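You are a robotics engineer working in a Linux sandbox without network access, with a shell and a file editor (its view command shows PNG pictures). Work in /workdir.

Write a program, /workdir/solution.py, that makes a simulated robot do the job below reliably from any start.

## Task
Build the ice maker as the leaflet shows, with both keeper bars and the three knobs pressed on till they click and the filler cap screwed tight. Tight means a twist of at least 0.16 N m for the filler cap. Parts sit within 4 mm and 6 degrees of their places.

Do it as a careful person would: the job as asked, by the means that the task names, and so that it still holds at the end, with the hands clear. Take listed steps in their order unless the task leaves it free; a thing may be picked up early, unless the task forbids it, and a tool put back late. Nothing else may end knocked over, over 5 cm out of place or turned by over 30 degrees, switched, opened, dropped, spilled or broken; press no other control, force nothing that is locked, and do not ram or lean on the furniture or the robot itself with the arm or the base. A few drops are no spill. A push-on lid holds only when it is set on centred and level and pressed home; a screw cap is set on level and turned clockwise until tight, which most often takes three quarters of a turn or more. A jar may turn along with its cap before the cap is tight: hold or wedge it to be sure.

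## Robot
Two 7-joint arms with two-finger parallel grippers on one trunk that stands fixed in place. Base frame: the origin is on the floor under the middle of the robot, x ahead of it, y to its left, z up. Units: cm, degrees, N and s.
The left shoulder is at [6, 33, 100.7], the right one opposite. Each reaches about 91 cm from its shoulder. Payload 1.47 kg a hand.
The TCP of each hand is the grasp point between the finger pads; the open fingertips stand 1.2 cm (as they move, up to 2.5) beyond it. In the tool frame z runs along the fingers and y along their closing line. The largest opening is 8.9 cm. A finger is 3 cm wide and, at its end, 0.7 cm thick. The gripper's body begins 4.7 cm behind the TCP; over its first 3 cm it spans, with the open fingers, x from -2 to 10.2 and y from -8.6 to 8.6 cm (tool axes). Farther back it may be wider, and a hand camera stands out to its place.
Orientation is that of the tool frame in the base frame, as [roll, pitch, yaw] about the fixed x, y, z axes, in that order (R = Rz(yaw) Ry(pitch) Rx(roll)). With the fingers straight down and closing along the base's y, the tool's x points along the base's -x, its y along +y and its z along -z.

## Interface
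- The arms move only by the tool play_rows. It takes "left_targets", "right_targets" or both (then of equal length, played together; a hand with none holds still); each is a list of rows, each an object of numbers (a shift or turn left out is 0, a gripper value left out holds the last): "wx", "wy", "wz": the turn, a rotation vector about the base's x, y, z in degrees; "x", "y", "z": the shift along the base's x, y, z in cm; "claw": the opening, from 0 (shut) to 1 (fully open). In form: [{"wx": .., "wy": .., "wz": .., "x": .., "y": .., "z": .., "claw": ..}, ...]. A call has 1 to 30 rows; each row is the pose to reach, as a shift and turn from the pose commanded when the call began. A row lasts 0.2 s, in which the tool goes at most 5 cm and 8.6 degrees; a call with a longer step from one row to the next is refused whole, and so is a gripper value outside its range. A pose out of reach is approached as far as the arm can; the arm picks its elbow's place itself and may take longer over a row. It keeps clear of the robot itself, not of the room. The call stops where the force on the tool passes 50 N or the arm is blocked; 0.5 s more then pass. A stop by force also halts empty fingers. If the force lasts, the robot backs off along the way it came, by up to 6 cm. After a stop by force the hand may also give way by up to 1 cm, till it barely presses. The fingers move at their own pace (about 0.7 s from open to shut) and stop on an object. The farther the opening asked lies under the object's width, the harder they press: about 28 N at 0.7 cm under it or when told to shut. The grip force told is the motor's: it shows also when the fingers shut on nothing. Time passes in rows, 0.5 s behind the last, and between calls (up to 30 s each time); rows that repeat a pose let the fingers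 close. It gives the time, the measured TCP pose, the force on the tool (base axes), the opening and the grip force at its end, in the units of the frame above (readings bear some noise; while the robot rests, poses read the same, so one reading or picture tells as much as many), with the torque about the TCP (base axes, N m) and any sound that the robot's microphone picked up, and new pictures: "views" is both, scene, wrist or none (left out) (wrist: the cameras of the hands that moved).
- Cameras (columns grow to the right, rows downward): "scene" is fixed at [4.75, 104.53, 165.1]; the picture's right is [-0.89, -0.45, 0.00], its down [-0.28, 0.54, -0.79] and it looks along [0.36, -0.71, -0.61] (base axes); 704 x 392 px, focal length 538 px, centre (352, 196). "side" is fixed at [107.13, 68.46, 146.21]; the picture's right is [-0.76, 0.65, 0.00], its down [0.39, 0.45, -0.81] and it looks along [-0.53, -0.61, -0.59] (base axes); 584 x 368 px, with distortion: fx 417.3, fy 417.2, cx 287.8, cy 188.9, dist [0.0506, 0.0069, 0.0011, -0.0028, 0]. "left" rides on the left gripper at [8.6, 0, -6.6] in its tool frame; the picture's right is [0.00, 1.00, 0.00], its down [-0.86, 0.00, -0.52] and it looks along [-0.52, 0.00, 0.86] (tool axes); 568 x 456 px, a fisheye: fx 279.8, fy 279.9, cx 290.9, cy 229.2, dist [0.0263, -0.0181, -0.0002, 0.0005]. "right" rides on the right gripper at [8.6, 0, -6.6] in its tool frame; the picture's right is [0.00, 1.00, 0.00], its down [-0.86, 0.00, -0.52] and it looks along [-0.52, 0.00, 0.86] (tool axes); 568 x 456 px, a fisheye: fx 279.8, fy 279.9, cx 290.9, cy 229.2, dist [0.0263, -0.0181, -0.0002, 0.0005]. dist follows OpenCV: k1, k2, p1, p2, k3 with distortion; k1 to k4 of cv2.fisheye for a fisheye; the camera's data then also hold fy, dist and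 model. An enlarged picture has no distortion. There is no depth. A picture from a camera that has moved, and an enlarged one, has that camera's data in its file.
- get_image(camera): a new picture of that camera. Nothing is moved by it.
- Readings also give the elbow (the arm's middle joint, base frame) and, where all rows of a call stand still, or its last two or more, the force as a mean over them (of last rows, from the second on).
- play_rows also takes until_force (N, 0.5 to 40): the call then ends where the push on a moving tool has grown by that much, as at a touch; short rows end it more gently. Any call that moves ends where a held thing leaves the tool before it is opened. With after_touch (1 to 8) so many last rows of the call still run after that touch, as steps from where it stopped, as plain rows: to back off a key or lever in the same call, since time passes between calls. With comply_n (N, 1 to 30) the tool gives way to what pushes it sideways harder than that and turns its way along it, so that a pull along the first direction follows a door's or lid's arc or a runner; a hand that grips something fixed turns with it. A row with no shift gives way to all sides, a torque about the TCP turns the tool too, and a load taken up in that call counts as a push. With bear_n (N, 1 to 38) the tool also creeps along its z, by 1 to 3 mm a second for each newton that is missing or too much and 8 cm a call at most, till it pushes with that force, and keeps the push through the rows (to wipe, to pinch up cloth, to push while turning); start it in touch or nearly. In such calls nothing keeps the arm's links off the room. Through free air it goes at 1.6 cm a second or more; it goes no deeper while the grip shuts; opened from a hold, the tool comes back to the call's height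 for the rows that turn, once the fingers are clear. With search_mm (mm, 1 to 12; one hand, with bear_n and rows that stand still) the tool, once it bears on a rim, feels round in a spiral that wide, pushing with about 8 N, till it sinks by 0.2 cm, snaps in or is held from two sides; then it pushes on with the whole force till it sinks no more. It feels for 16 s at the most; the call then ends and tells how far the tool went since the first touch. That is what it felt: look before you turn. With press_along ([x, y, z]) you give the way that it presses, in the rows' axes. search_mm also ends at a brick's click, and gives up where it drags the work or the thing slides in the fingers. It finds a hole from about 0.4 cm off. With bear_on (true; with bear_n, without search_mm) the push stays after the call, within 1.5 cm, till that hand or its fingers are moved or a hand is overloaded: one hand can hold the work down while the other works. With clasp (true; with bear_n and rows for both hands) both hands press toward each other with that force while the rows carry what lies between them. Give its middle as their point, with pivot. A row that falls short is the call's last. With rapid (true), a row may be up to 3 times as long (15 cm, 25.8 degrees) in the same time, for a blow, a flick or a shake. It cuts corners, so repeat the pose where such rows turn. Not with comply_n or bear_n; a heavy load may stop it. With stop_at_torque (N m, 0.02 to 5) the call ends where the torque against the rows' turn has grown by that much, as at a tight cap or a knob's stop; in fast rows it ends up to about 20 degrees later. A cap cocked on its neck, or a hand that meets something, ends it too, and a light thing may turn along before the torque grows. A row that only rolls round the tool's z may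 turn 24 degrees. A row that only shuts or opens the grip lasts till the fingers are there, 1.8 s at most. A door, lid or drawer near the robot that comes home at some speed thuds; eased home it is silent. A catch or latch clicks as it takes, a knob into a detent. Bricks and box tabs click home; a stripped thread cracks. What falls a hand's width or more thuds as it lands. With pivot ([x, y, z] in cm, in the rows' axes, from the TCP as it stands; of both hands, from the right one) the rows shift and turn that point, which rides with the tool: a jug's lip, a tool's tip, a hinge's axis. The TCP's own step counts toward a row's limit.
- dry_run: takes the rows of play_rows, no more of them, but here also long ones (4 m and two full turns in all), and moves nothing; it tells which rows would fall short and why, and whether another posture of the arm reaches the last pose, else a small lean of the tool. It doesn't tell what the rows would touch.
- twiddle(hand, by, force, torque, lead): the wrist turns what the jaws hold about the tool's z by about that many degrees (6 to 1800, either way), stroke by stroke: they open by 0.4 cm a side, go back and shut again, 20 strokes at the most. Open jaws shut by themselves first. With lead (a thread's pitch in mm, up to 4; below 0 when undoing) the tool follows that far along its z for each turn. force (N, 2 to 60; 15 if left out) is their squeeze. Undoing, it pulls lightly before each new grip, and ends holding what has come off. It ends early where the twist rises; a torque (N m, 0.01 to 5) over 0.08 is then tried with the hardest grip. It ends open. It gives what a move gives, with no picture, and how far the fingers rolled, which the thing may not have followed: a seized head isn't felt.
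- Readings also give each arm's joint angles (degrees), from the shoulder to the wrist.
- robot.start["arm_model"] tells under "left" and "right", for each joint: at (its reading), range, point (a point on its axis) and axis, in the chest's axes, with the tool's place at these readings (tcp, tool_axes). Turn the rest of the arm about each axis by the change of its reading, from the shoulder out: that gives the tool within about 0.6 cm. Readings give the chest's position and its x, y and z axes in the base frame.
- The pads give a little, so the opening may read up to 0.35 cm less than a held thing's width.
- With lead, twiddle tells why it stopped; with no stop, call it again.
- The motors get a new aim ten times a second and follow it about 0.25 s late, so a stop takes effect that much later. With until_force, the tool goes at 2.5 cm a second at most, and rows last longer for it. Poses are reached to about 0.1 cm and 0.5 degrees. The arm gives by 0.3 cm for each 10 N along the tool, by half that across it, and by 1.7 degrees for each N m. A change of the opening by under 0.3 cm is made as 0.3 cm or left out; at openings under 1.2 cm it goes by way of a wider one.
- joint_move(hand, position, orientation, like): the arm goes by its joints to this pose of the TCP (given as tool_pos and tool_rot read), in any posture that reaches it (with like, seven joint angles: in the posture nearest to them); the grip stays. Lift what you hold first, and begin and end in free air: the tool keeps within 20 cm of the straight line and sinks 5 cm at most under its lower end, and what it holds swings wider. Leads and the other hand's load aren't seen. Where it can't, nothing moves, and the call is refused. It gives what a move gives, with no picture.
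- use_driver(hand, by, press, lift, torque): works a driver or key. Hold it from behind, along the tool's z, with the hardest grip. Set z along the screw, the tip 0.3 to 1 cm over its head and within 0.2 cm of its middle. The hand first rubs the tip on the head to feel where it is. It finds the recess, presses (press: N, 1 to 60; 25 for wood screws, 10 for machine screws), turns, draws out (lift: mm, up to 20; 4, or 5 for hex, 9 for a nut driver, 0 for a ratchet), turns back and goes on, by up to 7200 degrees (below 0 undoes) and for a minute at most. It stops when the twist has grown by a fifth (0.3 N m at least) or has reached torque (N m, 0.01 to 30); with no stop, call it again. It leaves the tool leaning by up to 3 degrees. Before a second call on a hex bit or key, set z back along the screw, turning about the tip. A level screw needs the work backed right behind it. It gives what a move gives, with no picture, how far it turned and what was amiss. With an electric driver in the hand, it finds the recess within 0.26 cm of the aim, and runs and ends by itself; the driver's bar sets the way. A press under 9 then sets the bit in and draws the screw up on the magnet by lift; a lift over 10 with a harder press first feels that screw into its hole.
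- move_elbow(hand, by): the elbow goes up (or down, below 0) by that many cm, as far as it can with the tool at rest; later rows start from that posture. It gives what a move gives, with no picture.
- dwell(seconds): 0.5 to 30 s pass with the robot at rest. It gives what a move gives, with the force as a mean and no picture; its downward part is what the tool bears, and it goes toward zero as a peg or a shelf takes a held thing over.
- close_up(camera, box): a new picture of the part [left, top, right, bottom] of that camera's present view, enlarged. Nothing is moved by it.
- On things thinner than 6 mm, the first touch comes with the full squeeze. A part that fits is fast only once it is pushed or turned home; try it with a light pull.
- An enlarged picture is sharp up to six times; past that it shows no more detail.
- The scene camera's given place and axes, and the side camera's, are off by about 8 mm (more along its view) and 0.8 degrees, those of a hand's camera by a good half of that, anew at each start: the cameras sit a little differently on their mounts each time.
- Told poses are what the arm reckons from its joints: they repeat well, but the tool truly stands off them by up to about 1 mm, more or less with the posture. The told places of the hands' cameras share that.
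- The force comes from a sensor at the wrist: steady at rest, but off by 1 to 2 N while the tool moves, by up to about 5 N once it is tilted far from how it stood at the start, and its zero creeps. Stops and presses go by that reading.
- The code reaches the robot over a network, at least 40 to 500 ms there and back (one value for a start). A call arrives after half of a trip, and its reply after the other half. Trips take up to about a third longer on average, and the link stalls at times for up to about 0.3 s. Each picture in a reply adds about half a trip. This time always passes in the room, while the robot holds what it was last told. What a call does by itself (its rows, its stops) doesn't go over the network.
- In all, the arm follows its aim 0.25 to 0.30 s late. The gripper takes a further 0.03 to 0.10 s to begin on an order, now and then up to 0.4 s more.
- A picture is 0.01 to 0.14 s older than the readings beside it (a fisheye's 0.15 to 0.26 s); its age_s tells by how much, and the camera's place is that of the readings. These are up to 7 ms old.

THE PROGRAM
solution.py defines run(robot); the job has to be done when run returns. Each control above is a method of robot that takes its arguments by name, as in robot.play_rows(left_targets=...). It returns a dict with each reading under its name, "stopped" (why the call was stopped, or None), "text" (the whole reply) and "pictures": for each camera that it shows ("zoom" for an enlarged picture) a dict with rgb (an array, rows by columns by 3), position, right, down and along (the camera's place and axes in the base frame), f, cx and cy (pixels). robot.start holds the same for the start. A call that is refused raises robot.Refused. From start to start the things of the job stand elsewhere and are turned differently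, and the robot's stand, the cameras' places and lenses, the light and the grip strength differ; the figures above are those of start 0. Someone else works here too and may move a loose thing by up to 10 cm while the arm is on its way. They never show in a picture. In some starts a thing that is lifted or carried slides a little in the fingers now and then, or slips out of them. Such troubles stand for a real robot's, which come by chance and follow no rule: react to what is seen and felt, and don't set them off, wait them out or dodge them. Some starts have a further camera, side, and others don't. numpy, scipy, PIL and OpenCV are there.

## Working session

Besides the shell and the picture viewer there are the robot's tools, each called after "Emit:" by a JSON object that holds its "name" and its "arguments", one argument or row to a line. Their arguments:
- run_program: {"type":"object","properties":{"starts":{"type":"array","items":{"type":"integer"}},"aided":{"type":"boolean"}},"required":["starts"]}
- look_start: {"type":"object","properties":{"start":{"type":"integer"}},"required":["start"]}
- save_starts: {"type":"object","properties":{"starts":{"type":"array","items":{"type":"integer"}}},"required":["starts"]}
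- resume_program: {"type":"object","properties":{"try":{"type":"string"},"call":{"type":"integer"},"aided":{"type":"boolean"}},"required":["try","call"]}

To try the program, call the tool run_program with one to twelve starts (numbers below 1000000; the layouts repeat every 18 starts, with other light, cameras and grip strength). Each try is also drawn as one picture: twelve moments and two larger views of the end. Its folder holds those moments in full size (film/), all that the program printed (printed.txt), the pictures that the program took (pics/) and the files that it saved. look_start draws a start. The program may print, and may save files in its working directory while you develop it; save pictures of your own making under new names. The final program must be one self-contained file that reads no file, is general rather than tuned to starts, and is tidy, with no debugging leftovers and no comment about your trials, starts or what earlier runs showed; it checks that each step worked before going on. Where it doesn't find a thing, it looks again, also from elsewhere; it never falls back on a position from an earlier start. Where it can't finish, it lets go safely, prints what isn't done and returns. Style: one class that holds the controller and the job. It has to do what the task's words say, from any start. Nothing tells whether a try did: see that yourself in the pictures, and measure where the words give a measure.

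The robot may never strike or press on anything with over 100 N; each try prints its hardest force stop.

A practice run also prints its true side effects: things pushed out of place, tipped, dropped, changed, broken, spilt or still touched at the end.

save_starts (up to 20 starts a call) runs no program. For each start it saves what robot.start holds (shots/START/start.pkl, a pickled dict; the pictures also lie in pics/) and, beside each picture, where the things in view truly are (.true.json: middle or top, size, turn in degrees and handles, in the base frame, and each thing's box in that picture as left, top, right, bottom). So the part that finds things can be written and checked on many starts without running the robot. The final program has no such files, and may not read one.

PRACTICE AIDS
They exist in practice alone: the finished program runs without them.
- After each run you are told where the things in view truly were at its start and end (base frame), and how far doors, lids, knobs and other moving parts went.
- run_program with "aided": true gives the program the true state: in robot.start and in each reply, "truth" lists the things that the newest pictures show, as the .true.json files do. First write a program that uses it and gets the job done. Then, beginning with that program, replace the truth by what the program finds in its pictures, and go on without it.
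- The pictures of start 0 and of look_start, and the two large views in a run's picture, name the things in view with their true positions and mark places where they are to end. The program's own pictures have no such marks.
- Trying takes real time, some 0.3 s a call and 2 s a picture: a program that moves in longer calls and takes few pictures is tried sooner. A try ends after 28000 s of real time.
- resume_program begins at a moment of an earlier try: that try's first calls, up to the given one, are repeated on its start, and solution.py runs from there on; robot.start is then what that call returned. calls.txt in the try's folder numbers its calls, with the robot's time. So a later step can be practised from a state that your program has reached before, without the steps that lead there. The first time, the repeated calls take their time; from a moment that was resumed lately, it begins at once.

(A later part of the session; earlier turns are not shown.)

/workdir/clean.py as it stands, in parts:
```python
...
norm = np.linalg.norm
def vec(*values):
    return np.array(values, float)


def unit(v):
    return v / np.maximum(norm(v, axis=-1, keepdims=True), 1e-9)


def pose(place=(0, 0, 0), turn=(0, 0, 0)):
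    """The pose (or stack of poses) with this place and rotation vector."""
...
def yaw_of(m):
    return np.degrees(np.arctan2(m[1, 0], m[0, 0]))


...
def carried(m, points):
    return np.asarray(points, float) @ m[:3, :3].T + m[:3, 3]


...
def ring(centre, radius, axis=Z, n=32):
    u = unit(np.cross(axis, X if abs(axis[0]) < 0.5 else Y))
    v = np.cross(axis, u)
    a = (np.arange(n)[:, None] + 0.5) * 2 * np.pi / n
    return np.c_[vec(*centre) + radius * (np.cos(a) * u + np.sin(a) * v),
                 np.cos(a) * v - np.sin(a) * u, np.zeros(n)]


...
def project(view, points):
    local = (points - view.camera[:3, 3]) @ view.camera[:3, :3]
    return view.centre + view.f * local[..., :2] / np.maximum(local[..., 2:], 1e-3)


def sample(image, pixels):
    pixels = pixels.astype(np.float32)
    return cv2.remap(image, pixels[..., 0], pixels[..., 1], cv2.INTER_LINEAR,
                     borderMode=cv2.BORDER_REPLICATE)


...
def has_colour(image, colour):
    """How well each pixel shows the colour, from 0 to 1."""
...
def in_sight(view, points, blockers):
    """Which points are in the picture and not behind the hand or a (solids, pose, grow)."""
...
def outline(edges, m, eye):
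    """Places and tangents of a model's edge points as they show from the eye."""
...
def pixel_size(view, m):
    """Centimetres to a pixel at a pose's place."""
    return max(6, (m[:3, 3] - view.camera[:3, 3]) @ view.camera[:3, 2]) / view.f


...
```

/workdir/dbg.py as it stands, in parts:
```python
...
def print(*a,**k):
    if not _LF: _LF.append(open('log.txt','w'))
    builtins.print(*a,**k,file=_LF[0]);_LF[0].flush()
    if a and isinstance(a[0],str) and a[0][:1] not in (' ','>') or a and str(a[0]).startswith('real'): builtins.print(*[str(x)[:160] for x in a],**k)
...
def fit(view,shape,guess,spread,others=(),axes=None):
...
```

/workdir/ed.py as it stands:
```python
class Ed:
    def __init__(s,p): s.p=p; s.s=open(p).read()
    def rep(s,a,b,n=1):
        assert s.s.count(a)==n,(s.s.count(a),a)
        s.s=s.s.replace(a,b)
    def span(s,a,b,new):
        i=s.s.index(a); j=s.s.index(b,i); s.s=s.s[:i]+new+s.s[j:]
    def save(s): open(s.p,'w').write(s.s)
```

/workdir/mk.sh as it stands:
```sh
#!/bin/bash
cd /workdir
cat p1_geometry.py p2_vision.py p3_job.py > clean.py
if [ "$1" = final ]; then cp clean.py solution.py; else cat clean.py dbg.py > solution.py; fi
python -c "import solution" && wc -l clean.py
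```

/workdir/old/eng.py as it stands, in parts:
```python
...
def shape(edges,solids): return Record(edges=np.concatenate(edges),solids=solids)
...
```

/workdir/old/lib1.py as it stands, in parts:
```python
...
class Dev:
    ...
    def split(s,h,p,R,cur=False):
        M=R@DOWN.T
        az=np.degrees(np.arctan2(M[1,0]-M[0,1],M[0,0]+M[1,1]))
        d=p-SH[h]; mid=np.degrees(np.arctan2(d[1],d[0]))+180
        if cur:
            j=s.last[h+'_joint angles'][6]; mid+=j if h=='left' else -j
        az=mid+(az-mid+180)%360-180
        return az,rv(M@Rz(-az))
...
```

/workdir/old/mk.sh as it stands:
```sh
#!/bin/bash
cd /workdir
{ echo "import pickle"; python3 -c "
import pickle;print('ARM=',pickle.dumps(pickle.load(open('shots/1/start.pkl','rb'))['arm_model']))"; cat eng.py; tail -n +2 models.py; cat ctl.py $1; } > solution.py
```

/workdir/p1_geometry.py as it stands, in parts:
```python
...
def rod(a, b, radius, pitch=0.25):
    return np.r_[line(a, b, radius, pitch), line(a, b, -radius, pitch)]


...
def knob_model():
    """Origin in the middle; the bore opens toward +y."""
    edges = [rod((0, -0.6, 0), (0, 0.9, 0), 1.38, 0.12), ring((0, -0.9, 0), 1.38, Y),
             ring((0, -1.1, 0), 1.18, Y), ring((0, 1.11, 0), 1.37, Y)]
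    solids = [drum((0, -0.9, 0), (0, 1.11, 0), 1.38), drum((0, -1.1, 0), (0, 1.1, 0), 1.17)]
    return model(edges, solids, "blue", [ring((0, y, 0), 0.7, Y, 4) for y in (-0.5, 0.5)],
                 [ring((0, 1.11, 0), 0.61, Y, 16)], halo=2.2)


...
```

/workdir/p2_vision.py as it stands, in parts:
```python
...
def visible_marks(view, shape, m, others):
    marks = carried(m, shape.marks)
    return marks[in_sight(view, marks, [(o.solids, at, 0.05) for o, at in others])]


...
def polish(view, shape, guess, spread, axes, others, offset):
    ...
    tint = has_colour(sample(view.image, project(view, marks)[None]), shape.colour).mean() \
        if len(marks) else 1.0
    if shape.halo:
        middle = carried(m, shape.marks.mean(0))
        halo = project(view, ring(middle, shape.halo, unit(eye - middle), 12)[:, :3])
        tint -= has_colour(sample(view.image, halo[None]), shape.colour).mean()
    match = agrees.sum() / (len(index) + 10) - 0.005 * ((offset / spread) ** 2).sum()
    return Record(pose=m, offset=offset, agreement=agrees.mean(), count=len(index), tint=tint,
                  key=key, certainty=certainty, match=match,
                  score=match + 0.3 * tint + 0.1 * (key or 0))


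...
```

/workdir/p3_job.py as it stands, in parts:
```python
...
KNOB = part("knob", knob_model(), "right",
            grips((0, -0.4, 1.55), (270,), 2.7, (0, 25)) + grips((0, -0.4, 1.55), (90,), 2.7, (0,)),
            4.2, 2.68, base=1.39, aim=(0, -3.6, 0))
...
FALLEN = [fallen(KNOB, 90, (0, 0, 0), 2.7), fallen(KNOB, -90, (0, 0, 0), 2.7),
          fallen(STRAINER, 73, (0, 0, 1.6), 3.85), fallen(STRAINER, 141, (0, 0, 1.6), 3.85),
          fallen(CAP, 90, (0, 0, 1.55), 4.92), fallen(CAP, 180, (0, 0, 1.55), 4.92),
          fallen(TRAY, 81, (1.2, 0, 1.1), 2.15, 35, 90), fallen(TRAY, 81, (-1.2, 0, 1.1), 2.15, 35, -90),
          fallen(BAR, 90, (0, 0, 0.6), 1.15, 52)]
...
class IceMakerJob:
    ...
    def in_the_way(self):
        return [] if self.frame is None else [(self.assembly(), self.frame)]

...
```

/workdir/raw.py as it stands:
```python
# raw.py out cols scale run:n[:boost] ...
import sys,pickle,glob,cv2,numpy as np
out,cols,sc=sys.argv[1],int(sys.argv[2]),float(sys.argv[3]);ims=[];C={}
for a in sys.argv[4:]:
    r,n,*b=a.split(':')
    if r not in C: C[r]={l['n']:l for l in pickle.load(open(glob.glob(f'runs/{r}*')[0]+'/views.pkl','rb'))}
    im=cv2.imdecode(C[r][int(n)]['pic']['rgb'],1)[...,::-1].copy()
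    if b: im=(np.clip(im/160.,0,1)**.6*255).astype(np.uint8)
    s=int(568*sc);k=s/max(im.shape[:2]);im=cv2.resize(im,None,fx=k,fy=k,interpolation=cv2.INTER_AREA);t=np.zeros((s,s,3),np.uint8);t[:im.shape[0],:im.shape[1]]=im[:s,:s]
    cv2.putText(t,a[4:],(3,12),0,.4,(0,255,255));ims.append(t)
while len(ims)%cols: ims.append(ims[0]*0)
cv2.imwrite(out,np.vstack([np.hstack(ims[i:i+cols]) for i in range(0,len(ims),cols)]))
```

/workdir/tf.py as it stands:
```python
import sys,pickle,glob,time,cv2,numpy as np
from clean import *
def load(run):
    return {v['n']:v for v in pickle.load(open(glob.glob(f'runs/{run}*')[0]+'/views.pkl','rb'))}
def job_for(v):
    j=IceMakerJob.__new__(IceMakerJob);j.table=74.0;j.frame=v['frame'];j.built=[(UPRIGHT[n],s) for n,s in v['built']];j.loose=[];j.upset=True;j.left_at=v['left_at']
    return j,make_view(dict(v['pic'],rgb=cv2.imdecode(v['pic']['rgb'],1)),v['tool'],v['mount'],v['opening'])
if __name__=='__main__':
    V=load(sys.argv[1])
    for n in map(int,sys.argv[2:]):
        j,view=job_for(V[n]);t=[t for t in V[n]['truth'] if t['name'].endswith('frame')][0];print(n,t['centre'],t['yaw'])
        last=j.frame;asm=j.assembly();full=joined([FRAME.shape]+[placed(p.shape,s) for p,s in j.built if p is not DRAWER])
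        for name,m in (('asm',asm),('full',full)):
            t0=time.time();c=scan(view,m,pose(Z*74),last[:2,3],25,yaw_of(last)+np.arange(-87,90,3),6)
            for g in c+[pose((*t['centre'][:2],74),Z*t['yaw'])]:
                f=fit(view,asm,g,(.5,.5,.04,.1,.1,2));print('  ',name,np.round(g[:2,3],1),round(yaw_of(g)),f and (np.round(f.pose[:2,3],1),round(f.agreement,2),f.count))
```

```bash
cd /workdir && sed -n '418,431p;806,814p;876,910p' runs/024_start103/log.txt | cut -c1-230
```

```text
> bring knob [6.6, -8.7, 8.3, 0]
> examine knob [36.0, -22.9, 75.4, 0] [49.2, -6.2, 82.3, 0]
   c250 play_ r [42.6, -0.35, 97.89] [-179.5, -0.4, 0.2] F[0.0, 0.2, -0.3] T[-0.04, -0.02, 0.0] w0.00 q[-69, -67, 72, 105, 63, 99, -1] e[-6, 113] t459  ['head pan, tilt: [11.0, 55.0]']
   c251 joint r [36.03, -26.34, 97.92] [-179.8, -0.2, 90.4] F[0.2, -0.1, 0.2] T[0.0, 0.0, 0.01] w0.00 q[-53, -55, 48, 141, 38, 84, -115] e[-12, 120] t462  ['head pan, tilt: [11.0, 55.0]']
   c252 play_ r [36.04, -26.18, 84.03] [179.8, 0.2, 90.5] F[-0.1, 0.1, 0.0] T[-0.03, -0.03, 0.0] w4.24 q[-55, -50, 70, 155, 55, 62, -119] e[-12, 120] t464  ['head pan, tilt: [11.0, 55.0]']
    truth#39 [('strainer', [36.5, -28.0, 76.3], -90.0, 0), ('knob', [36.2, -16.8, 76.2], -90.0, 90), ('knob', [36.2, -22.4, 76.2], -90.0, 90)]
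    fit#39 knob at [36.41, -22.47, 75.69] [-0.0, 0.0, -1.9] moved [0.4, 0.42, 0.34] [-0.0, 0.0, -2.2] a0.87 n92 t1.00 k0.92 s1.17
   c254 play_ r [36.37, -22.89, 82.18] [179.9, 0.0, 87.9] F[0.3, 0.2, 0.2] T[-0.05, 0.02, 0.0] w4.24 q[-55, -49, 77, 153, 59, 60, -113] e[-12, 120] t466  ['head pan, tilt: [11.0, 55.0]']
   c255 play_ r [36.41, -22.86, 77.26] [-180.0, 0.0, 87.9] F[0.2, 0.1, 0.1] T[-0.03, 0.01, 0.0] w4.24 q[-63, -46, 90, 153, 67, 51, -116] e[-11, 120] t470 {'until_force': 5} ['head pan, tilt: [11.0, 55.0]']
   c256 play_ r [36.25, -22.88, 77.32] [-179.8, 0.0, 88.1] F[-4.7, 0.6, 3.0] T[-0.06, 0.01, 0.06] w2.16 q[-63, -46, 90, 153, 67, 51, -116] e[-11, 120] t471  ['head pan, tilt: [11.0, 55.0]']
knob: the grip missed
> recover 
   c257 play_ r [36.24, -22.89, 77.32] [-179.8, 0.1, 88.1] F[0.0, 0.0, 0.1] T[-0.02, -0.01, -0.01] w3.60 q[-62, -46, 90, 153, 67, 51, -116] e[-11, 120] t473  ['head pan, tilt: [11.0, 55.0]']
   c258 play_ r [36.56, -22.94, 82.08] [179.6, 0.0, 88.1] F[0.0, -0.1, -0.5] T[0.0, -0.02, 0.0] w3.60 q[-55, -49, 77, 153, 59, 58, -113] e[-12, 120] t474  ['head pan, tilt: [11.0, 55.0]']
> aim [-6.6, -8.7, 8.3, 0]
   c501 play_ r [36.72, -6.69, 83.93] [-179.8, 0.1, -88.2] F[0.1, 0.3, -0.7] T[-0.08, 0.0, 0.0] w2.68 q[-54, -72, 82, 134, 71, 82, 79] e[-7, 110] t1086 {'until_force': 6} ['head pan, tilt: [11.0, 55.0]']
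    truth#72 [('knob', [43.2, -2.3, 82.4], 1.0, 90), ('knob', [36.7, -6.2, 82.3], 2.0, 90)]
    fit#72 knob at [36.73, -6.24, 82.3] [-0.5, -0.3, 1.9] moved [-0.01, -0.01, -0.01] [-0.6, -0.0, 0.1] a0.95 n65 t0.94 kNone s1.11
    fit#72 knob at [36.73, -6.24, 82.3] [-0.6, -0.3, 1.9] moved [-0.01, -0.01, -0.01] [-0.7, -0.0, 0.1] a0.95 n65 t0.94 kNone s1.11
    fit#72 knob at [36.73, -6.24, 82.3] [-0.6, -0.3, 1.9] moved [-0.01, -0.01, -0.01] [-0.7, -0.0, 0.1] a0.95 n65 t0.94 kNone s1.11
  HELD [-0.45, -0.01, 1.63] [127.0, -127.1, -0.8]
    fit#72 asm at [42.97, 6.55, 73.86] [0.2, -0.1, 1.9] moved [0.0, 0.27, -0.1] [0.2, -0.1, 0.1] a0.95 n55 t0.95 kNone s1.03
knob: the frame is not where it was
> examine knob [59.1, -31.6, 76.2, 91] [36.8, -6.2, 82.3, 2]
   c534 play_ r [37.22, 6.25, 98.02] [-179.7, -19.6, 0.0] F[-0.4, -0.4, -0.2] T[0.04, -0.08, 0.0] w8.88 q[-34, -32, 81, 120, 22, 52, 37] e[-20, 125] t1154  ['head pan, tilt: [11.0, 55.0]']
   c535 joint r [56.5, -31.68, 97.97] [-179.9, 0.1, 1.0] F[-0.1, 0.0, -0.6] T[-0.05, -0.04, -0.01] w8.88 q[-108, -50, 83, 103, 49, 86, -34] e[-13, 119] t1156  ['head pan, tilt: [11.0, 55.0]']
   c536 play_ r [56.45, -31.57, 84.67] [-179.9, -0.1, 0.9] F[-0.2, 0.1, -0.5] T[-0.02, -0.04, -0.01] w4.24 q[-110, -57, 96, 113, 61, 72, -38] e[-11, 116] t1158  ['head pan, tilt: [11.0, 55.0]']
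    truth#78 [('knob', [59.0, -31.4, 76.2], 91.0, 90)]
    fit#78 knob at [58.78, -31.14, 76.16] [0.0, -0.0, -176.0] moved [-0.28, 0.43, -0.0] [-0.1, 0.1, 93.0] a0.79 n85 t0.98 k0.75 s1.07
    fit#78 knob at [58.79, -31.15, 76.16] [0.0, -0.0, -176.0] moved [-0.03, -0.07, 0.0] [-0.0, -0.0, 4.0] a0.80 n85 t0.97 k0.83 s1.09
    fit#78 knobUp at [58.98, -31.18, 75.87] [0.0, -0.0, 0.0] moved [0.16, -0.1, -0.0] [0.0, -0.0, 0.0] a0.72 n65 t0.95 k0.56 s0.97
    fit#78 knobDown at [58.58, -31.16, 75.26] [1.1, -9.8, -0.0] moved [-0.24, -0.09, -0.61] [1.1, -9.8, -0.0] a0.74 n106 t0.94 kNone s0.94
  spot#78 [('knob', [58.8, -31.1, 76.2], -176, 1.09)]
   c538 play_ r [56.43, -31.53, 98.02] [-180.0, -0.2, 0.9] F[0.0, 0.4, -0.3] T[-0.07, -0.03, 0.01] w4.24 q[-107, -49, 83, 104, 49, 85, -33] e[-13, 120] t1165  ['head pan, tilt: [11.0, 55.0]']
   c539 joint r [58.56, -27.71, 97.99] [179.9, -0.1, -85.9] F[-0.1, 0.2, -0.1] T[-0.05, -0.04, 0.0] w4.24 q[-110, -52, 85, 97, 52, 88, 57] e[-13, 118] t1167  ['head pan, tilt: [11.0, 55.0]']
   c540 play_ r [58.59, -27.82, 84.64] [-179.9, 0.2, -86.3] F[-0.2, 0.5, -0.4] T[-0.1, -0.05, 0.01] w4.24 q[-110, -59, 97, 108, 62, 74, 53] e[-10, 115] t1169  ['head pan, tilt: [11.0, 55.0]']
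    truth#79 [('knob', [59.0, -31.4, 76.2], 91.0, 90)]
    fit#79 knob at [59.03, -31.45, 76.15] [-0.0, -0.0, 91.2] moved [0.24, -0.31, -0.01] [0.0, -0.0, -92.7] a0.96 n57 t1.00 kNone s1.12
    fit#79 knob at [59.03, -31.45, 76.15] [0.0, 0.0, 91.2] moved [-0.01, -0.06, -0.01] [-0.0, -0.0, -178.8] a0.96 n57 t1.00 kNone s1.12
    fit#79 knobUp at [59.02, -31.14, 75.06] [0.0, 0.0, -0.0] moved [-0.02, 0.25, -0.81] [0.0, 0.0, -0.0] a0.77 n64 t0.99 k0.69 s1.02
    fit#79 knobDown at [59.04, -31.4, 76.04] [11.1, 0.8, -0.0] moved [0.0, -0.01, 0.16] [11.1, 0.8, -0.0] a0.81 n77 t1.00 kNone s1.01
  spot#79 [('knob', [59.0, -31.5, 76.1], 91, 1.12)]
   c542 play_ r [58.52, -27.78, 98.06] [-179.8, 0.1, -86.3] F[0.6, 0.5, -1.0] T[-0.08, 0.08, 0.0] w4.24 q[-109, -51, 86, 98, 51, 87, 57] e[-13, 119] t1175  ['head pan, tilt: [11.0, 55.0]']
   c543 joint r [56.45, -31.47, 97.94] [-179.8, -0.1, 1.4] F[-0.2, 0.4, -0.5] T[-0.06, -0.06, -0.01] w4.24 q[-108, -49, 83, 103, 49, 86, -34] e[-13, 120] t1178  ['head pan, tilt: [11.0, 55.0]']
   c544 play_ r [56.4, -31.61, 84.73] [179.7, 0.1, 1.2] F[-0.4, 0.2, -0.4] T[-0.03, -0.07, 0.02] w4.24 q[-110, -56, 96, 113, 60, 72, -38] e[-11, 116] t1179  ['head pan, tilt: [11.0, 55.0]']
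    truth#80 [('knob', [59.0, -31.4, 76.2], 91.0, 90)]
    fit#80 knob at [58.79, -31.2, 76.16] [0.0, -0.0, -175.1] moved [-0.24, 0.25, 0.01] [-0.0, 0.0, 93.7] a0.78 n85 t1.00 k0.58 s1.05
    fit#80 knob at [58.8, -31.2, 76.16] [0.0, -0.0, -175.7] moved [0.02, 0.01, 0.01] [-0.0, -0.0, 4.3] a0.80 n79 t1.00 k0.58 s1.07
    fit#80 knobUp at [58.91, -31.3, 75.62] [4.1, -12.2, 0.0] moved [0.13, -0.1, -0.24] [4.1, -12.2, 0.0] a0.75 n89 t0.68 k0.81 s0.95
    fit#80 knobDown at [58.74, -31.26, 75.61] [0.4, -10.8, 0.0] moved [-0.04, -0.06, -0.25] [0.4, -10.8, 0.0] a0.71 n106 t0.91 kNone s0.91
  spot#80 [('knob', [58.8, -31.2, 76.2], -176, 1.07)]
   c546 play_ r [56.42, -31.56, 97.96] [179.7, 0.0, 1.2] F[0.1, 0.6, -0.4] T[-0.1, -0.02, 0.02] w4.24 q[-108, -50, 83, 103, 49, 86, -34] e[-13, 119] t1186  ['head pan, tilt: [11.0, 55.0]']
   c547 joint r [58.81, -30.8, 98.0] [179.8, -0.2, -85.5] F[-0.3, 0.0, -0.7] T[-0.02, -0.07, 0.01] w4.24 q[-113, -52, 86, 97, 51, 88, 54] e[-14, 118] t1188  ['head pan, tilt: [11.0, 55.0]']
   c548 play_ r [58.72, -30.79, 82.59] [179.9, 0.3, -85.5] F[-0.1, 0.3, -0.3] T[-0.06, -0.02, 0.0] w4.24 q[-114, -60, 100, 108, 63, 72, 48] e[-11, 114] t1190  ['head pan, tilt: [11.0, 55.0]']
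   c549 play_ r [58.72, -30.82, 77.76] [-179.5, -0.2, -85.8] F[-0.4, 0.2, 0.1] T[-0.05, -0.07, 0.01] w4.24 q[-116, -63, 105, 110, 68, 67, 47] e[-11, 112] t1193 {'until_force': 5} ['head pan, tilt: [11.0, 55.0]']
   c550 play_ r [58.73, -30.82, 77.8] [-179.5, -0.2, -85.8] F[-0.5, 0.2, 0.2] T[-0.02, -0.12, 0.0] w2.20 q[-116, -63, 105, 110, 68, 67, 47] e[-11, 112] t1194  ['head pan, tilt: [11.0, 55.0]']
knob: the grip missed
> recover 
```

```bash
cd /workdir && python raw.py /tmp/a.png 3 0.8 024_start103:39:b 024_start103:78:b 024_start103:79:b 024_start103:80:b 024_start103:72:b 024_start103:41:b && grep -h -B1 -A1 "asm at" runs/02[0-4]_start*/log.txt | grep -A1 HELD | grep "asm at" | sed 's/.* a\([0-9.]*\) n\([0-9]*\) .*/\2 \1/' | sort -n | head -30 | tr '\n' ';'
```

```text
55 0.84;55 0.89;55 0.91;55 0.95;68 0.81;89 0.27;90 0.22;91 0.24;92 0.22;99 0.91;103 0.98;105 0.24;141 0.81;155 0.88;163 0.93;165 0.79;169 0.98;170 0.90;170 0.95;172 0.95;173 0.90;173 0.93;173 0.96;173 0.97;174 0.84;174 0.93;174 0.94;174 0.95;174 0.97;175 0.90;
```

View /tmp/a.png

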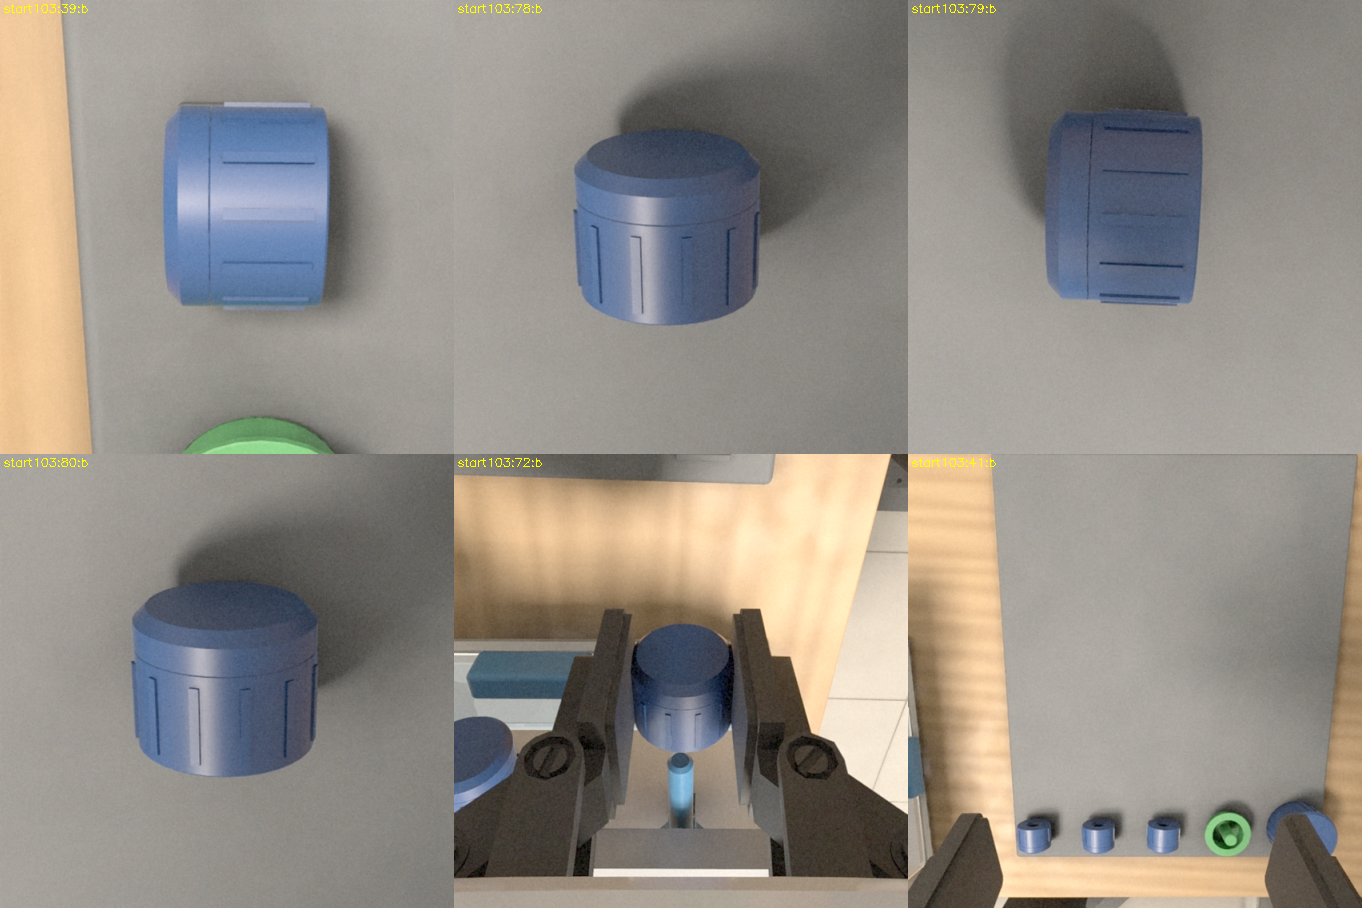

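```bash
cd /workdir && cat > mkk.py <<'EOF'
from tf import *
import re
out=[]
for d in sorted(glob.glob('runs/0[12]*_start*')):
    run=d.split('/')[1]
    if int(run[:3])<18: continue
    log=open(d+'/log.txt').read()
    try: V=load(run)
    except Exception as e: print(run,e);continue
    for m in re.finditer(r'> examine (knob|filler cap) (\[.*?\]).*?\n((?:[ ].*\n)*)',log):
        ns=sorted(set(map(int,re.findall(r'#(\d+)',m.group(3)))))
        for n in ns:
            v=V.get(n)
            if not v or v['wide'] or v['held']: continue
            g=eval(m.group(2));ts=[t for t in v['truth'] if t['name'].endswith(m.group(1).split()[-1]) and norm(vec(*t['centre'][:2])-g[:2])<2]
            if ts: out.append(dict(v,run=run,kind=m.group(1),guess=g,t=ts[0]))
pickle.dump(out,open('/tmp/kv.pkl','wb'));print(len(out))
import collections;print(collections.Counter((o['kind'],o['t']['tilt']//20*20) for o in out))
EOF
python mkk.py
```

```text
Traceback (most recent call last):
  File "/workdir/mkk.py", line 14, in <module>
    if not v or v['wide'] or v['held']: continue
                ~^^^^^^^^
KeyError: 'wide'
```

```bash
cd /workdir && sed -i "s/if not v or v\['wide'\] or v\['held'\]/if not v or 'wide' not in v or v['wide'] or v['held']/" mkk.py && python mkk.py
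```

```text
228
Counter({('knob', 80): 139, ('knob', 180): 36, ('filler cap', 0): 26, ('knob', 0): 16, ('filler cap', 80): 6, ('filler cap', 180): 4, ('filler cap', 20): 1})
```

```bash
cd /workdir && cat > kc.py <<'EOF'
from tf import *
def sil(view,shape,m,cm):
    eye=view.camera[:3,3];size=pixel_size(view,m)
    hull=cv2.convexHull(project(view,outline(shape.edges,m,eye)[0]).astype(np.float32))[:,0]
    loop=np.r_[hull,hull[:1]];s=np.r_[0,np.cumsum(norm(np.diff(loop,axis=0),axis=1))];t=np.linspace(0,s[-1],60,endpoint=False)
    p=np.c_[np.interp(t,s,loop[:,0]),np.interp(t,s,loop[:,1])];out=unit(p-p.mean(0))*max(1.5,cm/size)
    a,b=[has_colour(sample(view.image,(p+k*out)[None]),shape.colour).mean() for k in (-1,1)]
    return a-b
D=[o for o in pickle.load(open('/tmp/kv.pkl','rb')) if o['kind']=='knob'];res=[]
half=int(sys.argv[1])
for i,o in enumerate(D):
    if i%2!=half: continue
    j,view=job_for(o);t=o['t'];rng=np.random.default_rng(i);c=vec(*t['centre'])+rng.normal(size=3)*(.3,.3,.3);others=j.in_the_way();cands=[]
    y0=rng.uniform(0,45)
    for name,way,yaws in (('lie',KNOB,range(0,360,45)),('up',FALLEN[0],(0,)),('down',FALLEN[1],(0,))):
        for yaw in yaws:
            f=fit(view,way.shape,pose(c,Z*(yaw+y0)),(.5,.5,.4,.2,.2,15),others)
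            if f: cands.append(dict(way=name,yaw=yaw_of(f.pose),err=norm(f.pose[:3,3]-t['centre']),match=f.match,a=f.agreement,n=f.count,tint=float(f.tint),key=f.key,s08=float(sil(view,way.shape,f.pose,.08)),s12=float(sil(view,way.shape,f.pose,.12))))
    res.append(dict(run=o['run'],n=o['n'],t=t,c=cands))
pickle.dump(res,open(f'/tmp/kc{half}.pkl','wb'))
EOF
time (OMP_NUM_THREADS=1 python kc.py 0 & OMP_NUM_THREADS=1 python kc.py 1; wait)
cat > ke.py <<'EOF'
import pickle,numpy as np
R=pickle.load(open('/tmp/kc0.pkl','rb'))+pickle.load(open('/tmp/kc1.pkl','rb'))
def right(c,t):
    if 70<t['tilt']<110: return c['way']=='lie' and abs((c['yaw']-t['yaw']+180)%360-180)<10
    return c['way']==('up' if t['tilt']>160 else 'down')
def ev(name,f,lie=False,show=False):
    mg=[];none=0
    for r in R:
        if lie and not 70<r['t']['tilt']<110: continue
        cs=[c for c in r['c'] if not lie or c['way']=='lie']
        g=[f(c) for c in cs if right(c,r['t'])];b=[(f(c),c) for c in cs if not right(c,r['t'])]
        if not g: none+=1;show and print('  none',r['run'],r['n'],r['t']['tilt']);continue
        w=max(b,key=lambda x:x[0]);mg.append(max(g)-w[0])
        if show and mg[-1]<.04: print('  ',r['run'],r['n'],r['t']['yaw'],r['t']['tilt'],'%.2f'%mg[-1],{k:(round(v,2) if isinstance(v,float) else v) for k,v in w[1].items()})
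    mg=np.array(mg);print(name,'lie' if lie else 'all','none',none,'wrong',(mg<0).sum(),'of',len(mg),np.round(np.percentile(mg,[0,2,5,10,25,50]),2))
if __name__=='__main__':
  for lie in (True,False):
    ev('old',lambda c:c['match']+.3*c['tint']+.1*(c['key'] or 0),lie)
    for s in ('s08','s12'):
        for w in (.3,.6,1,2):
            ev(f'{s} {w}',lambda c:c['match']+w*c[s]+.1*(c['key'] or 0),lie)
        ev(f'{s} 1 nokey',lambda c:c['match']+c[s],lie)
        ev(f'{s} 1 a',lambda c:c['a']+c[s],lie)
EOF
python ke.py
```

```text
old lie none 15 wrong 19 of 124 [-0.27 -0.08 -0.05 -0.03  0.04  0.12]
s08 0.3 lie none 15 wrong 10 of 124 [-0.29 -0.13 -0.04  0.03  0.11  0.2 ]
s08 0.6 lie none 15 wrong 9 of 124 [-0.4  -0.14 -0.02  0.04  0.15  0.26]
s08 1 lie none 15 wrong 9 of 124 [-0.54 -0.15 -0.05  0.05  0.18  0.35]
s08 2 lie none 15 wrong 7 of 124 [-0.9  -0.22 -0.06  0.07  0.24  0.49]
s08 1 nokey lie none 15 wrong 7 of 124 [-0.46 -0.12 -0.02  0.06  0.16  0.26]
s08 1 a lie none 15 wrong 7 of 124 [-0.48 -0.08 -0.01  0.05  0.15  0.26]
s12 0.3 lie none 15 wrong 10 of 124 [-0.22 -0.11 -0.01  0.02  0.1   0.19]
s12 0.6 lie none 15 wrong 8 of 124 [-0.25 -0.14 -0.01  0.04  0.11  0.23]
s12 1 lie none 15 wrong 10 of 124 [-0.3  -0.2  -0.03  0.07  0.14  0.3 ]
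s12 2 lie none 15 wrong 9 of 124 [-0.41 -0.26 -0.07  0.07  0.17  0.44]
s12 1 nokey lie none 15 wrong 9 of 124 [-0.3  -0.16 -0.02  0.07  0.13  0.22]
s12 1 a lie none 15 wrong 8 of 124 [-0.32 -0.13 -0.03  0.07  0.14  0.22]
old all none 32 wrong 22 of 159 [-0.27 -0.08 -0.04 -0.02  0.04  0.12]
s08 0.3 all none 32 wrong 12 of 159 [-0.29 -0.11 -0.03  0.02  0.11  0.2 ]
s08 0.6 all none 32 wrong 12 of 159 [-0.4  -0.13 -0.02  0.02  0.13  0.22]
s08 1 all none 32 wrong 12 of 159 [-0.54 -0.13 -0.05  0.03  0.14  0.25]
s08 2 all none 32 wrong 11 of 159 [-0.9  -0.24 -0.08  0.04  0.16  0.36]
s08 1 nokey all none 32 wrong 8 of 159 [-0.46 -0.06 -0.    0.06  0.12  0.21]
s08 1 a all none 32 wrong 8 of 159 [-0.48 -0.08  0.01  0.05  0.13  0.2 ]
s12 0.3 all none 32 wrong 12 of 159 [-0.22 -0.09 -0.01  0.01  0.09  0.18]
s12 0.6 all none 32 wrong 10 of 159 [-0.25 -0.13 -0.01  0.01  0.11  0.21]
s12 1 all none 32 wrong 13 of 159 [-0.3  -0.16 -0.01  0.01  0.12  0.24]
s12 2 all none 32 wrong 15 of 159 [-0.41 -0.25 -0.05  0.01  0.14  0.31]
s12 1 nokey all none 32 wrong 9 of 159 [-0.3  -0.13 -0.    0.06  0.11  0.18]
s12 1 a all none 32 wrong 8 of 159 [-0.32 -0.12  0.    0.06  0.12  0.18]
real	1m48.202s
user	3m17.411s
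sys	0m4.395s
```

```bash
cd /workdir && python - <<'EOF'
from ke import *
ev('x',lambda c:c['match']+c['s08'],False,True)
EOF
```

```text
   020_start43 45 0.0 90 -0.17 {'way': 'lie', 'yaw': np.float64(-178.85), 'err': np.float64(0.12), 'match': np.float64(0.75), 'a': np.float64(0.95), 'n': 43, 'tint': 1.0, 'key': None, 's08': 0.43, 's12': 0.47}
   020_start43 48 0.0 90 0.01 {'way': 'lie', 'yaw': np.float64(-179.9), 'err': np.float64(0.31), 'match': np.float64(0.74), 'a': np.float64(0.93), 'n': 46, 'tint': 1.0, 'key': None, 's08': 0.51, 's12': 0.57}
   021_start55 87 100.0 90 0.00 {'way': 'lie', 'yaw': np.float64(-80.27), 'err': np.float64(0.14), 'match': np.float64(0.89), 'a': np.float64(0.99), 'n': 94, 'tint': 0.92, 'key': np.float64(1.0), 's08': 0.15, 's12': 0.47}
   021_start56 61 0.0 90 -0.06 {'way': 'lie', 'yaw': np.float64(87.52), 'err': np.float64(0.61), 'match': np.float64(0.59), 'a': np.float64(0.86), 'n': 22, 'tint': 1.0, 'key': None, 's08': 0.0, 's12': 0.0}
  none 021_start56 63 90
  none 021_start56 68 90
  none 021_start56 74 90
  none 021_start56 81 90
  none 021_start58 92 180
  none 022_start70 57 180
  none 022_start70 59 90
  none 022_start70 63 180
  none 022_start70 74 180
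  none 022_start70 76 180
  none 022_start70 79 180
  none 022_start70 81 90
  none 022_start70 84 180
  none 022_start70 89 180
  none 022_start70 95 180
  none 022_start70 98 90
   022_start70 101 -1.0 90 -0.06 {'way': 'lie', 'yaw': np.float64(177.37), 'err': np.float64(0.8), 'match': np.float64(0.73), 'a': np.float64(0.91), 'n': 46, 'tint': 0.45, 'key': np.float64(0.67), 's08': 0.01, 's12': 0.05}
  none 022_start70 103 90
  none 022_start70 107 90
  none 022_start70 109 90
   023_start96 37 1.0 0 -0.04 {'way': 'lie', 'yaw': np.float64(-99.4), 'err': np.float64(1.05), 'match': np.float64(0.69), 'a': np.float64(0.78), 'n': 85, 'tint': 1.0, 'key': np.float64(0.75), 's08': 0.44, 's12': 0.5}
   023_start96 45 90.0 90 -0.44 {'way': 'lie', 'yaw': np.float64(-89.57), 'err': np.float64(0.06), 'match': np.float64(0.84), 'a': np.float64(0.95), 'n': 94, 'tint': 0.99, 'key': np.float64(1.0), 's08': 0.89, 's12': 1.0}
   020_start36 39 -90.0 90 0.02 {'way': 'lie', 'yaw': np.float64(90.71), 'err': np.float64(0.22), 'match': np.float64(0.82), 'a': np.float64(0.92), 'n': 84, 'tint': 0.71, 'key': None, 's08': 0.63, 's12': 0.68}
   020_start43 46 0.0 90 0.03 {'way': 'lie', 'yaw': np.float64(179.87), 'err': np.float64(0.24), 'match': np.float64(0.75), 'a': np.float64(0.93), 'n': 43, 'tint': 1.0, 'key': None, 's08': 0.45, 's12': 0.49}
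   021_start56 55 -90.0 90 -0.46 {'way': 'lie', 'yaw': np.float64(89.92), 'err': np.float64(0.09), 'match': np.float64(0.86), 'a': np.float64(0.97), 'n': 87, 'tint': 1.0, 'key': None, 's08': 0.91, 's12': 0.96}
  none 021_start56 66 90
  none 021_start56 79 90
  none 021_start58 94 180
  none 022_start70 55 180
  none 022_start70 69 90
   022_start70 71 0.0 90 -0.05 {'way': 'lie', 'yaw': np.float64(179.15), 'err': np.float64(0.6), 'match': np.float64(0.66), 'a': np.float64(1.0), 'n': 22, 'tint': 0.63, 'key': None, 's08': 0.18, 's12': 0.25}
  none 022_start70 75 180
  none 022_start70 78 180
  none 022_start70 80 180
   022_start70 90 -2.0 90 -0.02 {'way': 'lie', 'yaw': np.float64(-96.83), 'err': np.float64(1.32), 'match': np.float64(0.68), 'a': np.float64(0.94), 'n': 31, 'tint': 0.78, 'key': np.float64(1.0), 's08': 0.26, 's12': 0.32}
  none 022_start70 97 180
  none 022_start70 100 180
  none 022_start70 102 90
  none 022_start70 106 180
  none 022_start70 108 90
   022_start71 33 -90.0 90 0.03 {'way': 'lie', 'yaw': np.float64(90.0), 'err': np.float64(0.2), 'match': np.float64(0.8), 'a': np.float64(0.92), 'n': 75, 'tint': 1.0, 'key': None, 's08': 0.93, 's12': 0.98}
   023_start96 38 1.0 0 0.03 {'way': 'up', 'yaw': np.float64(33.24), 'err': np.float64(0.16), 'match': np.float64(0.86), 'a': np.float64(0.97), 'n': 89, 'tint': 0.94, 'key': np.float64(0.81), 's08': 0.35, 's12': 0.54}
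x all none 32 wrong 8 of 159 [-0.46 -0.06 -0.    0.06  0.12  0.21]
```

```bash
cd /workdir && python raw.py /tmp/a.png 5 0.5 020_start43:45:b 020_start43:48:b 021_start55:87:b 021_start56:61:b 021_start56:63:b 021_start58:92:b 022_start70:57:b 022_start70:59:b 022_start70:63:b 022_start70:81:b 023_start96:37:b 023_start96:45:b 020_start36:39:b 021_start56:55:b 022_start71:33:b
```

```text
(no output)
```

View /tmp/a.png

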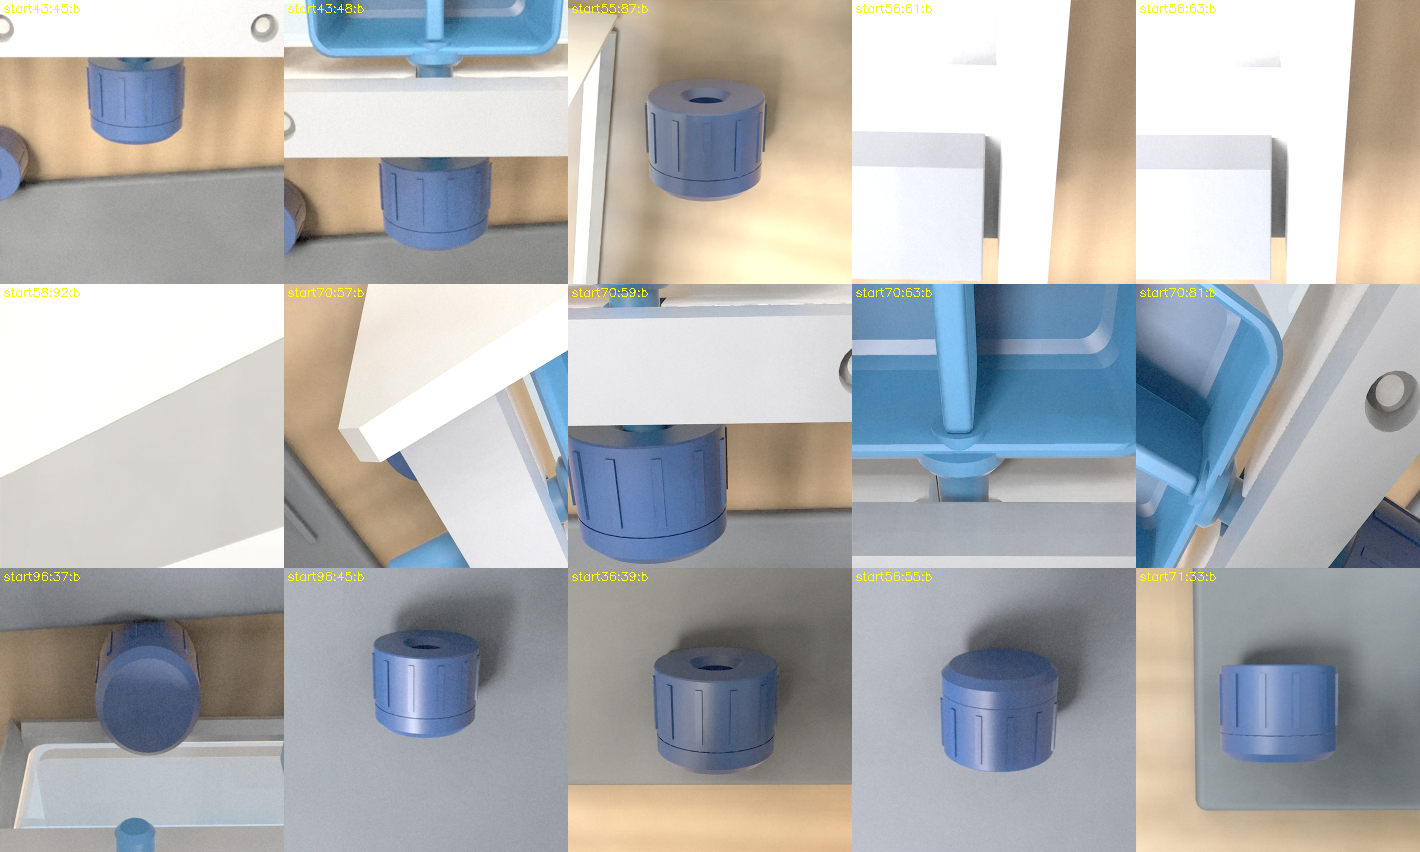

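```bash
cd /workdir && cat > ks.py <<'EOF'
from tf import *
D=[o for o in pickle.load(open('/tmp/kv.pkl','rb')) if o['kind']=='knob' and o['t']['tilt']==90 and o['t']['centre'][2]<77][::5]
ys=np.arange(-.8,-.3,.02);tot=np.zeros(len(ys));k=0
for o in D:
    j,view=job_for(o);t=o['t'];f=fit(view,KNOB.shape,pose(t['centre'],Z*t['yaw']),(.1,.1,.1,.2,.2,2))
    if not f or f.agreement<.9: continue
    k+=1
    for i,y in enumerate(ys):
        e=ring((0,y,0),1.38,Y,64);p=carried(f.pose,e[:,:3]);vis=in_sight(view,p,[(KNOB.shape.solids,f.pose,-.04)])&(p[:,2]>f.pose[2,3]+.7)
        if vis.any(): tot[i]+=np.log(sample(view.image,project(view,p[vis])[None]).sum(2).mean())
print(k,list(zip(np.round(ys,2).tolist(),np.round(tot/k-(tot/k).mean(),3).tolist())))
EOF
OMP_NUM_THREADS=1 python ks.py
```

```text
21 [(-0.8, 0.028), (-0.78, 0.029), (-0.76, 0.028), (-0.74, 0.028), (-0.72, 0.025), (-0.7, 0.026), (-0.68, 0.028), (-0.66, 0.029), (-0.64, 0.03), (-0.62, 0.03), (-0.6, 0.031), (-0.58, 0.031), (-0.56, 0.031), (-0.54, 0.03), (-0.52, 0.022), (-0.5, -0.134), (-0.48, -0.396), (-0.46, -0.103), (-0.44, 0.031), (-0.42, 0.034), (-0.4, 0.031), (-0.38, 0.031), (-0.36, 0.031), (-0.34, 0.028), (-0.32, 0.024)]
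```

```bash
cd /workdir && cat > /tmp/e4.py <<'EOF'
from ed import Ed
e=Ed('p1_geometry.py')
e.rep('''    """Origin in the middle; the bore opens toward +y."""
    edges = [rod((0, -0.6, 0), (0, 0.9, 0), 1.38, 0.12), ring((0, -0.9, 0), 1.38, Y),
             ring((0, -1.1, 0), 1.18, Y), ring((0, 1.11, 0), 1.37, Y)]
''','''    """Origin in the middle; the bore opens toward +y, and a seam runs round the other end."""
    edges = [rod((0, -0.6, 0), (0, 0.9, 0), 1.38, 0.12), ring((0, -1.1, 0), 1.18, Y)]
    edges += [ring((0, y, 0), 1.38, Y) for y in (-0.9, -0.48, 1.11)]
''')
e.save()
e=Ed('p2_vision.py')
e.rep("key=key, certainty=certainty, match=match,","key=key, certainty=certainty, match=match, firm=(strength * agrees).sum() / (len(index) + 10),")
e.save()
e=Ed('kc.py')
e.rep("key=f.key,","key=f.key,firm=float(f.firm),")
e.rep("j,view=job_for(o);t=o['t'];","j,view=job_for(o);t=o['t'];\n    if t['centre'][2]>78 or len(visible_marks(view,KNOB.shape,pose(t['centre']),j.in_the_way()))<8: continue\n    ")
e.save()
EOF
PYTHONPATH=/workdir python /tmp/e4.py && ./mk.sh && (OMP_NUM_THREADS=1 python kc.py 0 & OMP_NUM_THREADS=1 python kc.py 1; wait) && python - <<'EOF'
from ke import *
K=lambda c:.1*(c['key'] or 0);K2=lambda c:.1*(.8 if c['key'] is None else c['key'])
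ev('old',lambda c:c['match']+.3*c['tint']+K(c))
ev('old k2',lambda c:c['match']+.3*c['tint']+K2(c))
ev('old nokey',lambda c:c['match']+.3*c['tint'])
for w in (.3,.6,1):
    ev(f'sil{w}',lambda c:c['match']+.3*c['tint']+K(c)+w*c['s08'])
    ev(f'sil{w} k2',lambda c:c['match']+.3*c['tint']+K2(c)+w*c['s08'])
    ev(f'firm{w} k2',lambda c:c['match']+.3*c['tint']+K2(c)+w*c['firm'])
    ev(f'both{w} k2',lambda c:c['match']+.3*c['tint']+K2(c)+w*c['firm']+w*c['s08'])
ev('firm',lambda c:c['firm'])
ev('x',lambda c:c['match']+.3*c['tint']+K2(c)+.6*c['s08'],False,True)
EOF
```

```text
1775 clean.py
old all none 0 wrong 15 of 141 [-0.34 -0.09 -0.05 -0.01  0.06  0.16]
old k2 all none 0 wrong 7 of 141 [-0.26 -0.13  0.03  0.05  0.09  0.13]
old nokey all none 0 wrong 5 of 141 [-0.24 -0.12  0.02  0.04  0.08  0.11]
sil0.3 all none 0 wrong 10 of 141 [-0.33 -0.11 -0.03  0.03  0.13  0.23]
sil0.3 k2 all none 0 wrong 4 of 141 [-0.25 -0.14  0.05  0.09  0.14  0.2 ]
firm0.3 k2 all none 0 wrong 5 of 141 [-0.33 -0.16  0.04  0.08  0.14  0.18]
both0.3 k2 all none 0 wrong 4 of 141 [-0.3  -0.18  0.06  0.12  0.18  0.24]
sil0.6 all none 0 wrong 11 of 141 [-0.42 -0.13 -0.02  0.04  0.18  0.28]
sil0.6 k2 all none 0 wrong 4 of 141 [-0.34 -0.15  0.06  0.09  0.15  0.25]
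firm0.6 k2 all none 0 wrong 5 of 141 [-0.39 -0.2   0.07  0.11  0.18  0.23]
both0.6 k2 all none 0 wrong 4 of 141 [-0.44 -0.2   0.08  0.14  0.24  0.35]
sil1 all none 0 wrong 11 of 141 [-0.55 -0.15 -0.03  0.04  0.2   0.35]
sil1 k2 all none 0 wrong 4 of 141 [-0.47 -0.17  0.05  0.09  0.16  0.3 ]
firm1 k2 all none 0 wrong 5 of 141 [-0.48 -0.24  0.08  0.13  0.23  0.29]
both1 k2 all none 0 wrong 4 of 141 [-0.63 -0.26  0.1   0.16  0.31  0.49]
firm all none 0 wrong 5 of 141 [-0.21 -0.14  0.03  0.06  0.13  0.16]
   021_start55 87 100.0 90 -0.21 {'way': 'lie', 'yaw': np.float64(-80.14), 'err': np.float64(0.09), 'match': np.float64(0.88), 'a': np.float64(0.99), 'n': 112, 'tint': 0.92, 'key': np.float64(1.0), 'firm': 0.68, 's08': 0.24, 's12': 0.45}
   023_start96 45 90.0 90 -0.34 {'way': 'lie', 'yaw': np.float64(-89.71), 'err': np.float64(0.06), 'match': np.float64(0.84), 'a': np.float64(0.93), 'n': 110, 'tint': 0.99, 'key': np.float64(1.0), 'firm': 0.55, 's08': 0.9, 's12': 1.0}
   020_start39 43 -90.0 90 0.03 {'way': 'lie', 'yaw': np.float64(90.32), 'err': np.float64(0.21), 'match': np.float64(0.8), 'a': np.float64(0.9), 'n': 96, 'tint': 1.0, 'key': np.float64(1.0), 'firm': 0.45, 's08': 0.91, 's12': 0.96}
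   021_start55 95 79.0 180 -0.13 {'way': 'lie', 'yaw': np.float64(-21.72), 'err': np.float64(2.1), 'match': np.float64(0.46), 'a': np.float64(0.61), 'n': 83, 'tint': 0.61, 'key': None, 'firm': 0.27, 's08': 0.09, 's12': 0.15}
   021_start56 55 -90.0 90 -0.33 {'way': 'lie', 'yaw': np.float64(89.23), 'err': np.float64(0.08), 'match': np.float64(0.88), 'a': np.float64(0.97), 'n': 103, 'tint': 1.0, 'key': None, 'firm': 0.54, 's08': 0.9, 's12': 0.99}
   023_start96 68 11.0 0 0.02 {'way': 'up', 'yaw': np.float64(11.04), 'err': np.float64(0.15), 'match': np.float64(0.85), 'a': np.float64(0.93), 'n': 104, 'tint': 1.0, 'key': np.float64(0.75), 'firm': 0.53, 's08': 0.31, 's12': 0.42}
x all none 0 wrong 4 of 141 [-0.34 -0.15  0.06  0.09  0.15  0.25]
```

```bash
cd /workdir && python - <<'EOF'
import re,glob,collections
C=collections.defaultdict(list)
for f in sorted(glob.glob('runs/02[0-4]_start*/log.txt')):
    L=open(f).read()
    for m in re.finditer(r'> aim \[(-?[\d.]+), -8.7.*\n((?:[ ].*\n)*)',L):
        b=m.group(2);c=re.search(r'c\d+ play_ r \[.*?\] \[(.*?)\]',b);a=re.search(r'asm at.* a([\d.]+) n(\d+)',b)
        if c and a:
            r=eval(c.group(1));C[(round(r[2]/90)*90,round(r[1]/25)*25,m.group(1))].append(int(a.group(2)))
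for k in sorted(C): print(k,len(C[k]),sorted(C[k])[:8],max(C[k]))
EOF
cat kn.py | head -30
```

```text
(-90, 0, '-6.6') 9 [55, 55, 55, 55, 89, 90, 91, 92] 105
(-90, 0, '0.0') 1 [141] 141
(-90, 0, '6.6') 1 [68] 68
(90, -25, '-6.6') 1 [299] 299
(90, -25, '0.0') 3 [273, 364, 376] 376
(90, -25, '6.6') 12 [220, 289, 298, 301, 301, 309, 310, 314] 323
(90, 0, '-6.6') 17 [99, 182, 183, 184, 185, 186, 187, 187] 205
(90, 0, '0.0') 19 [174, 175, 209, 209, 210, 211, 211, 212] 239
(90, 0, '6.6') 14 [103, 155, 186, 188, 188, 190, 190, 191] 207
import re,sys,glob,numpy as np
for run in sys.argv[1:]:
  for d in sorted(glob.glob('runs/%s*'%run)):
    L=open(d+'/log.txt').read().split('\n');out=[]
    for i,l in enumerate(L):
        if "'until_force': 7" in l:
            fr=[x for x in L[:i] if 'asm at' in x][-1];kn=[x for x in L[:i] if 'knob at' in x][-1]
            f=np.array(eval(re.search(r'at (\[.*?\])',fr).group(1)));yaw=eval(re.search(r'at \[.*?\] (\[.*?\])',fr).group(1))[2]
            t=np.array(eval(re.search(r' r (\[.*?\])',l).group(1)));a=np.radians(yaw)
            R=np.array([[np.cos(a),np.sin(a)],[-np.sin(a),np.cos(a)]]);r=R@(t-f)[:2]
            h=eval(re.search(r'HELD (\[.*?\])',[x for x in L[:i] if 'HELD' in x][-1]).group(1))
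            row=re.search(r'row (\d+)',l);ch=re.search(r'changed[^"]*',l)
            srch=any('search_mm' in x for x in L[i+1:i+3])
            pr=[x for x in L[i:] if 'PRESS' in x]
            out.append('%5.2f r%s%s%s'%(-8.7-r[1]-h[0],row and row.group(1),' S' if srch else '','' if pr and 'True' in pr[0] else ' FAIL'))
    print(d,out)
```

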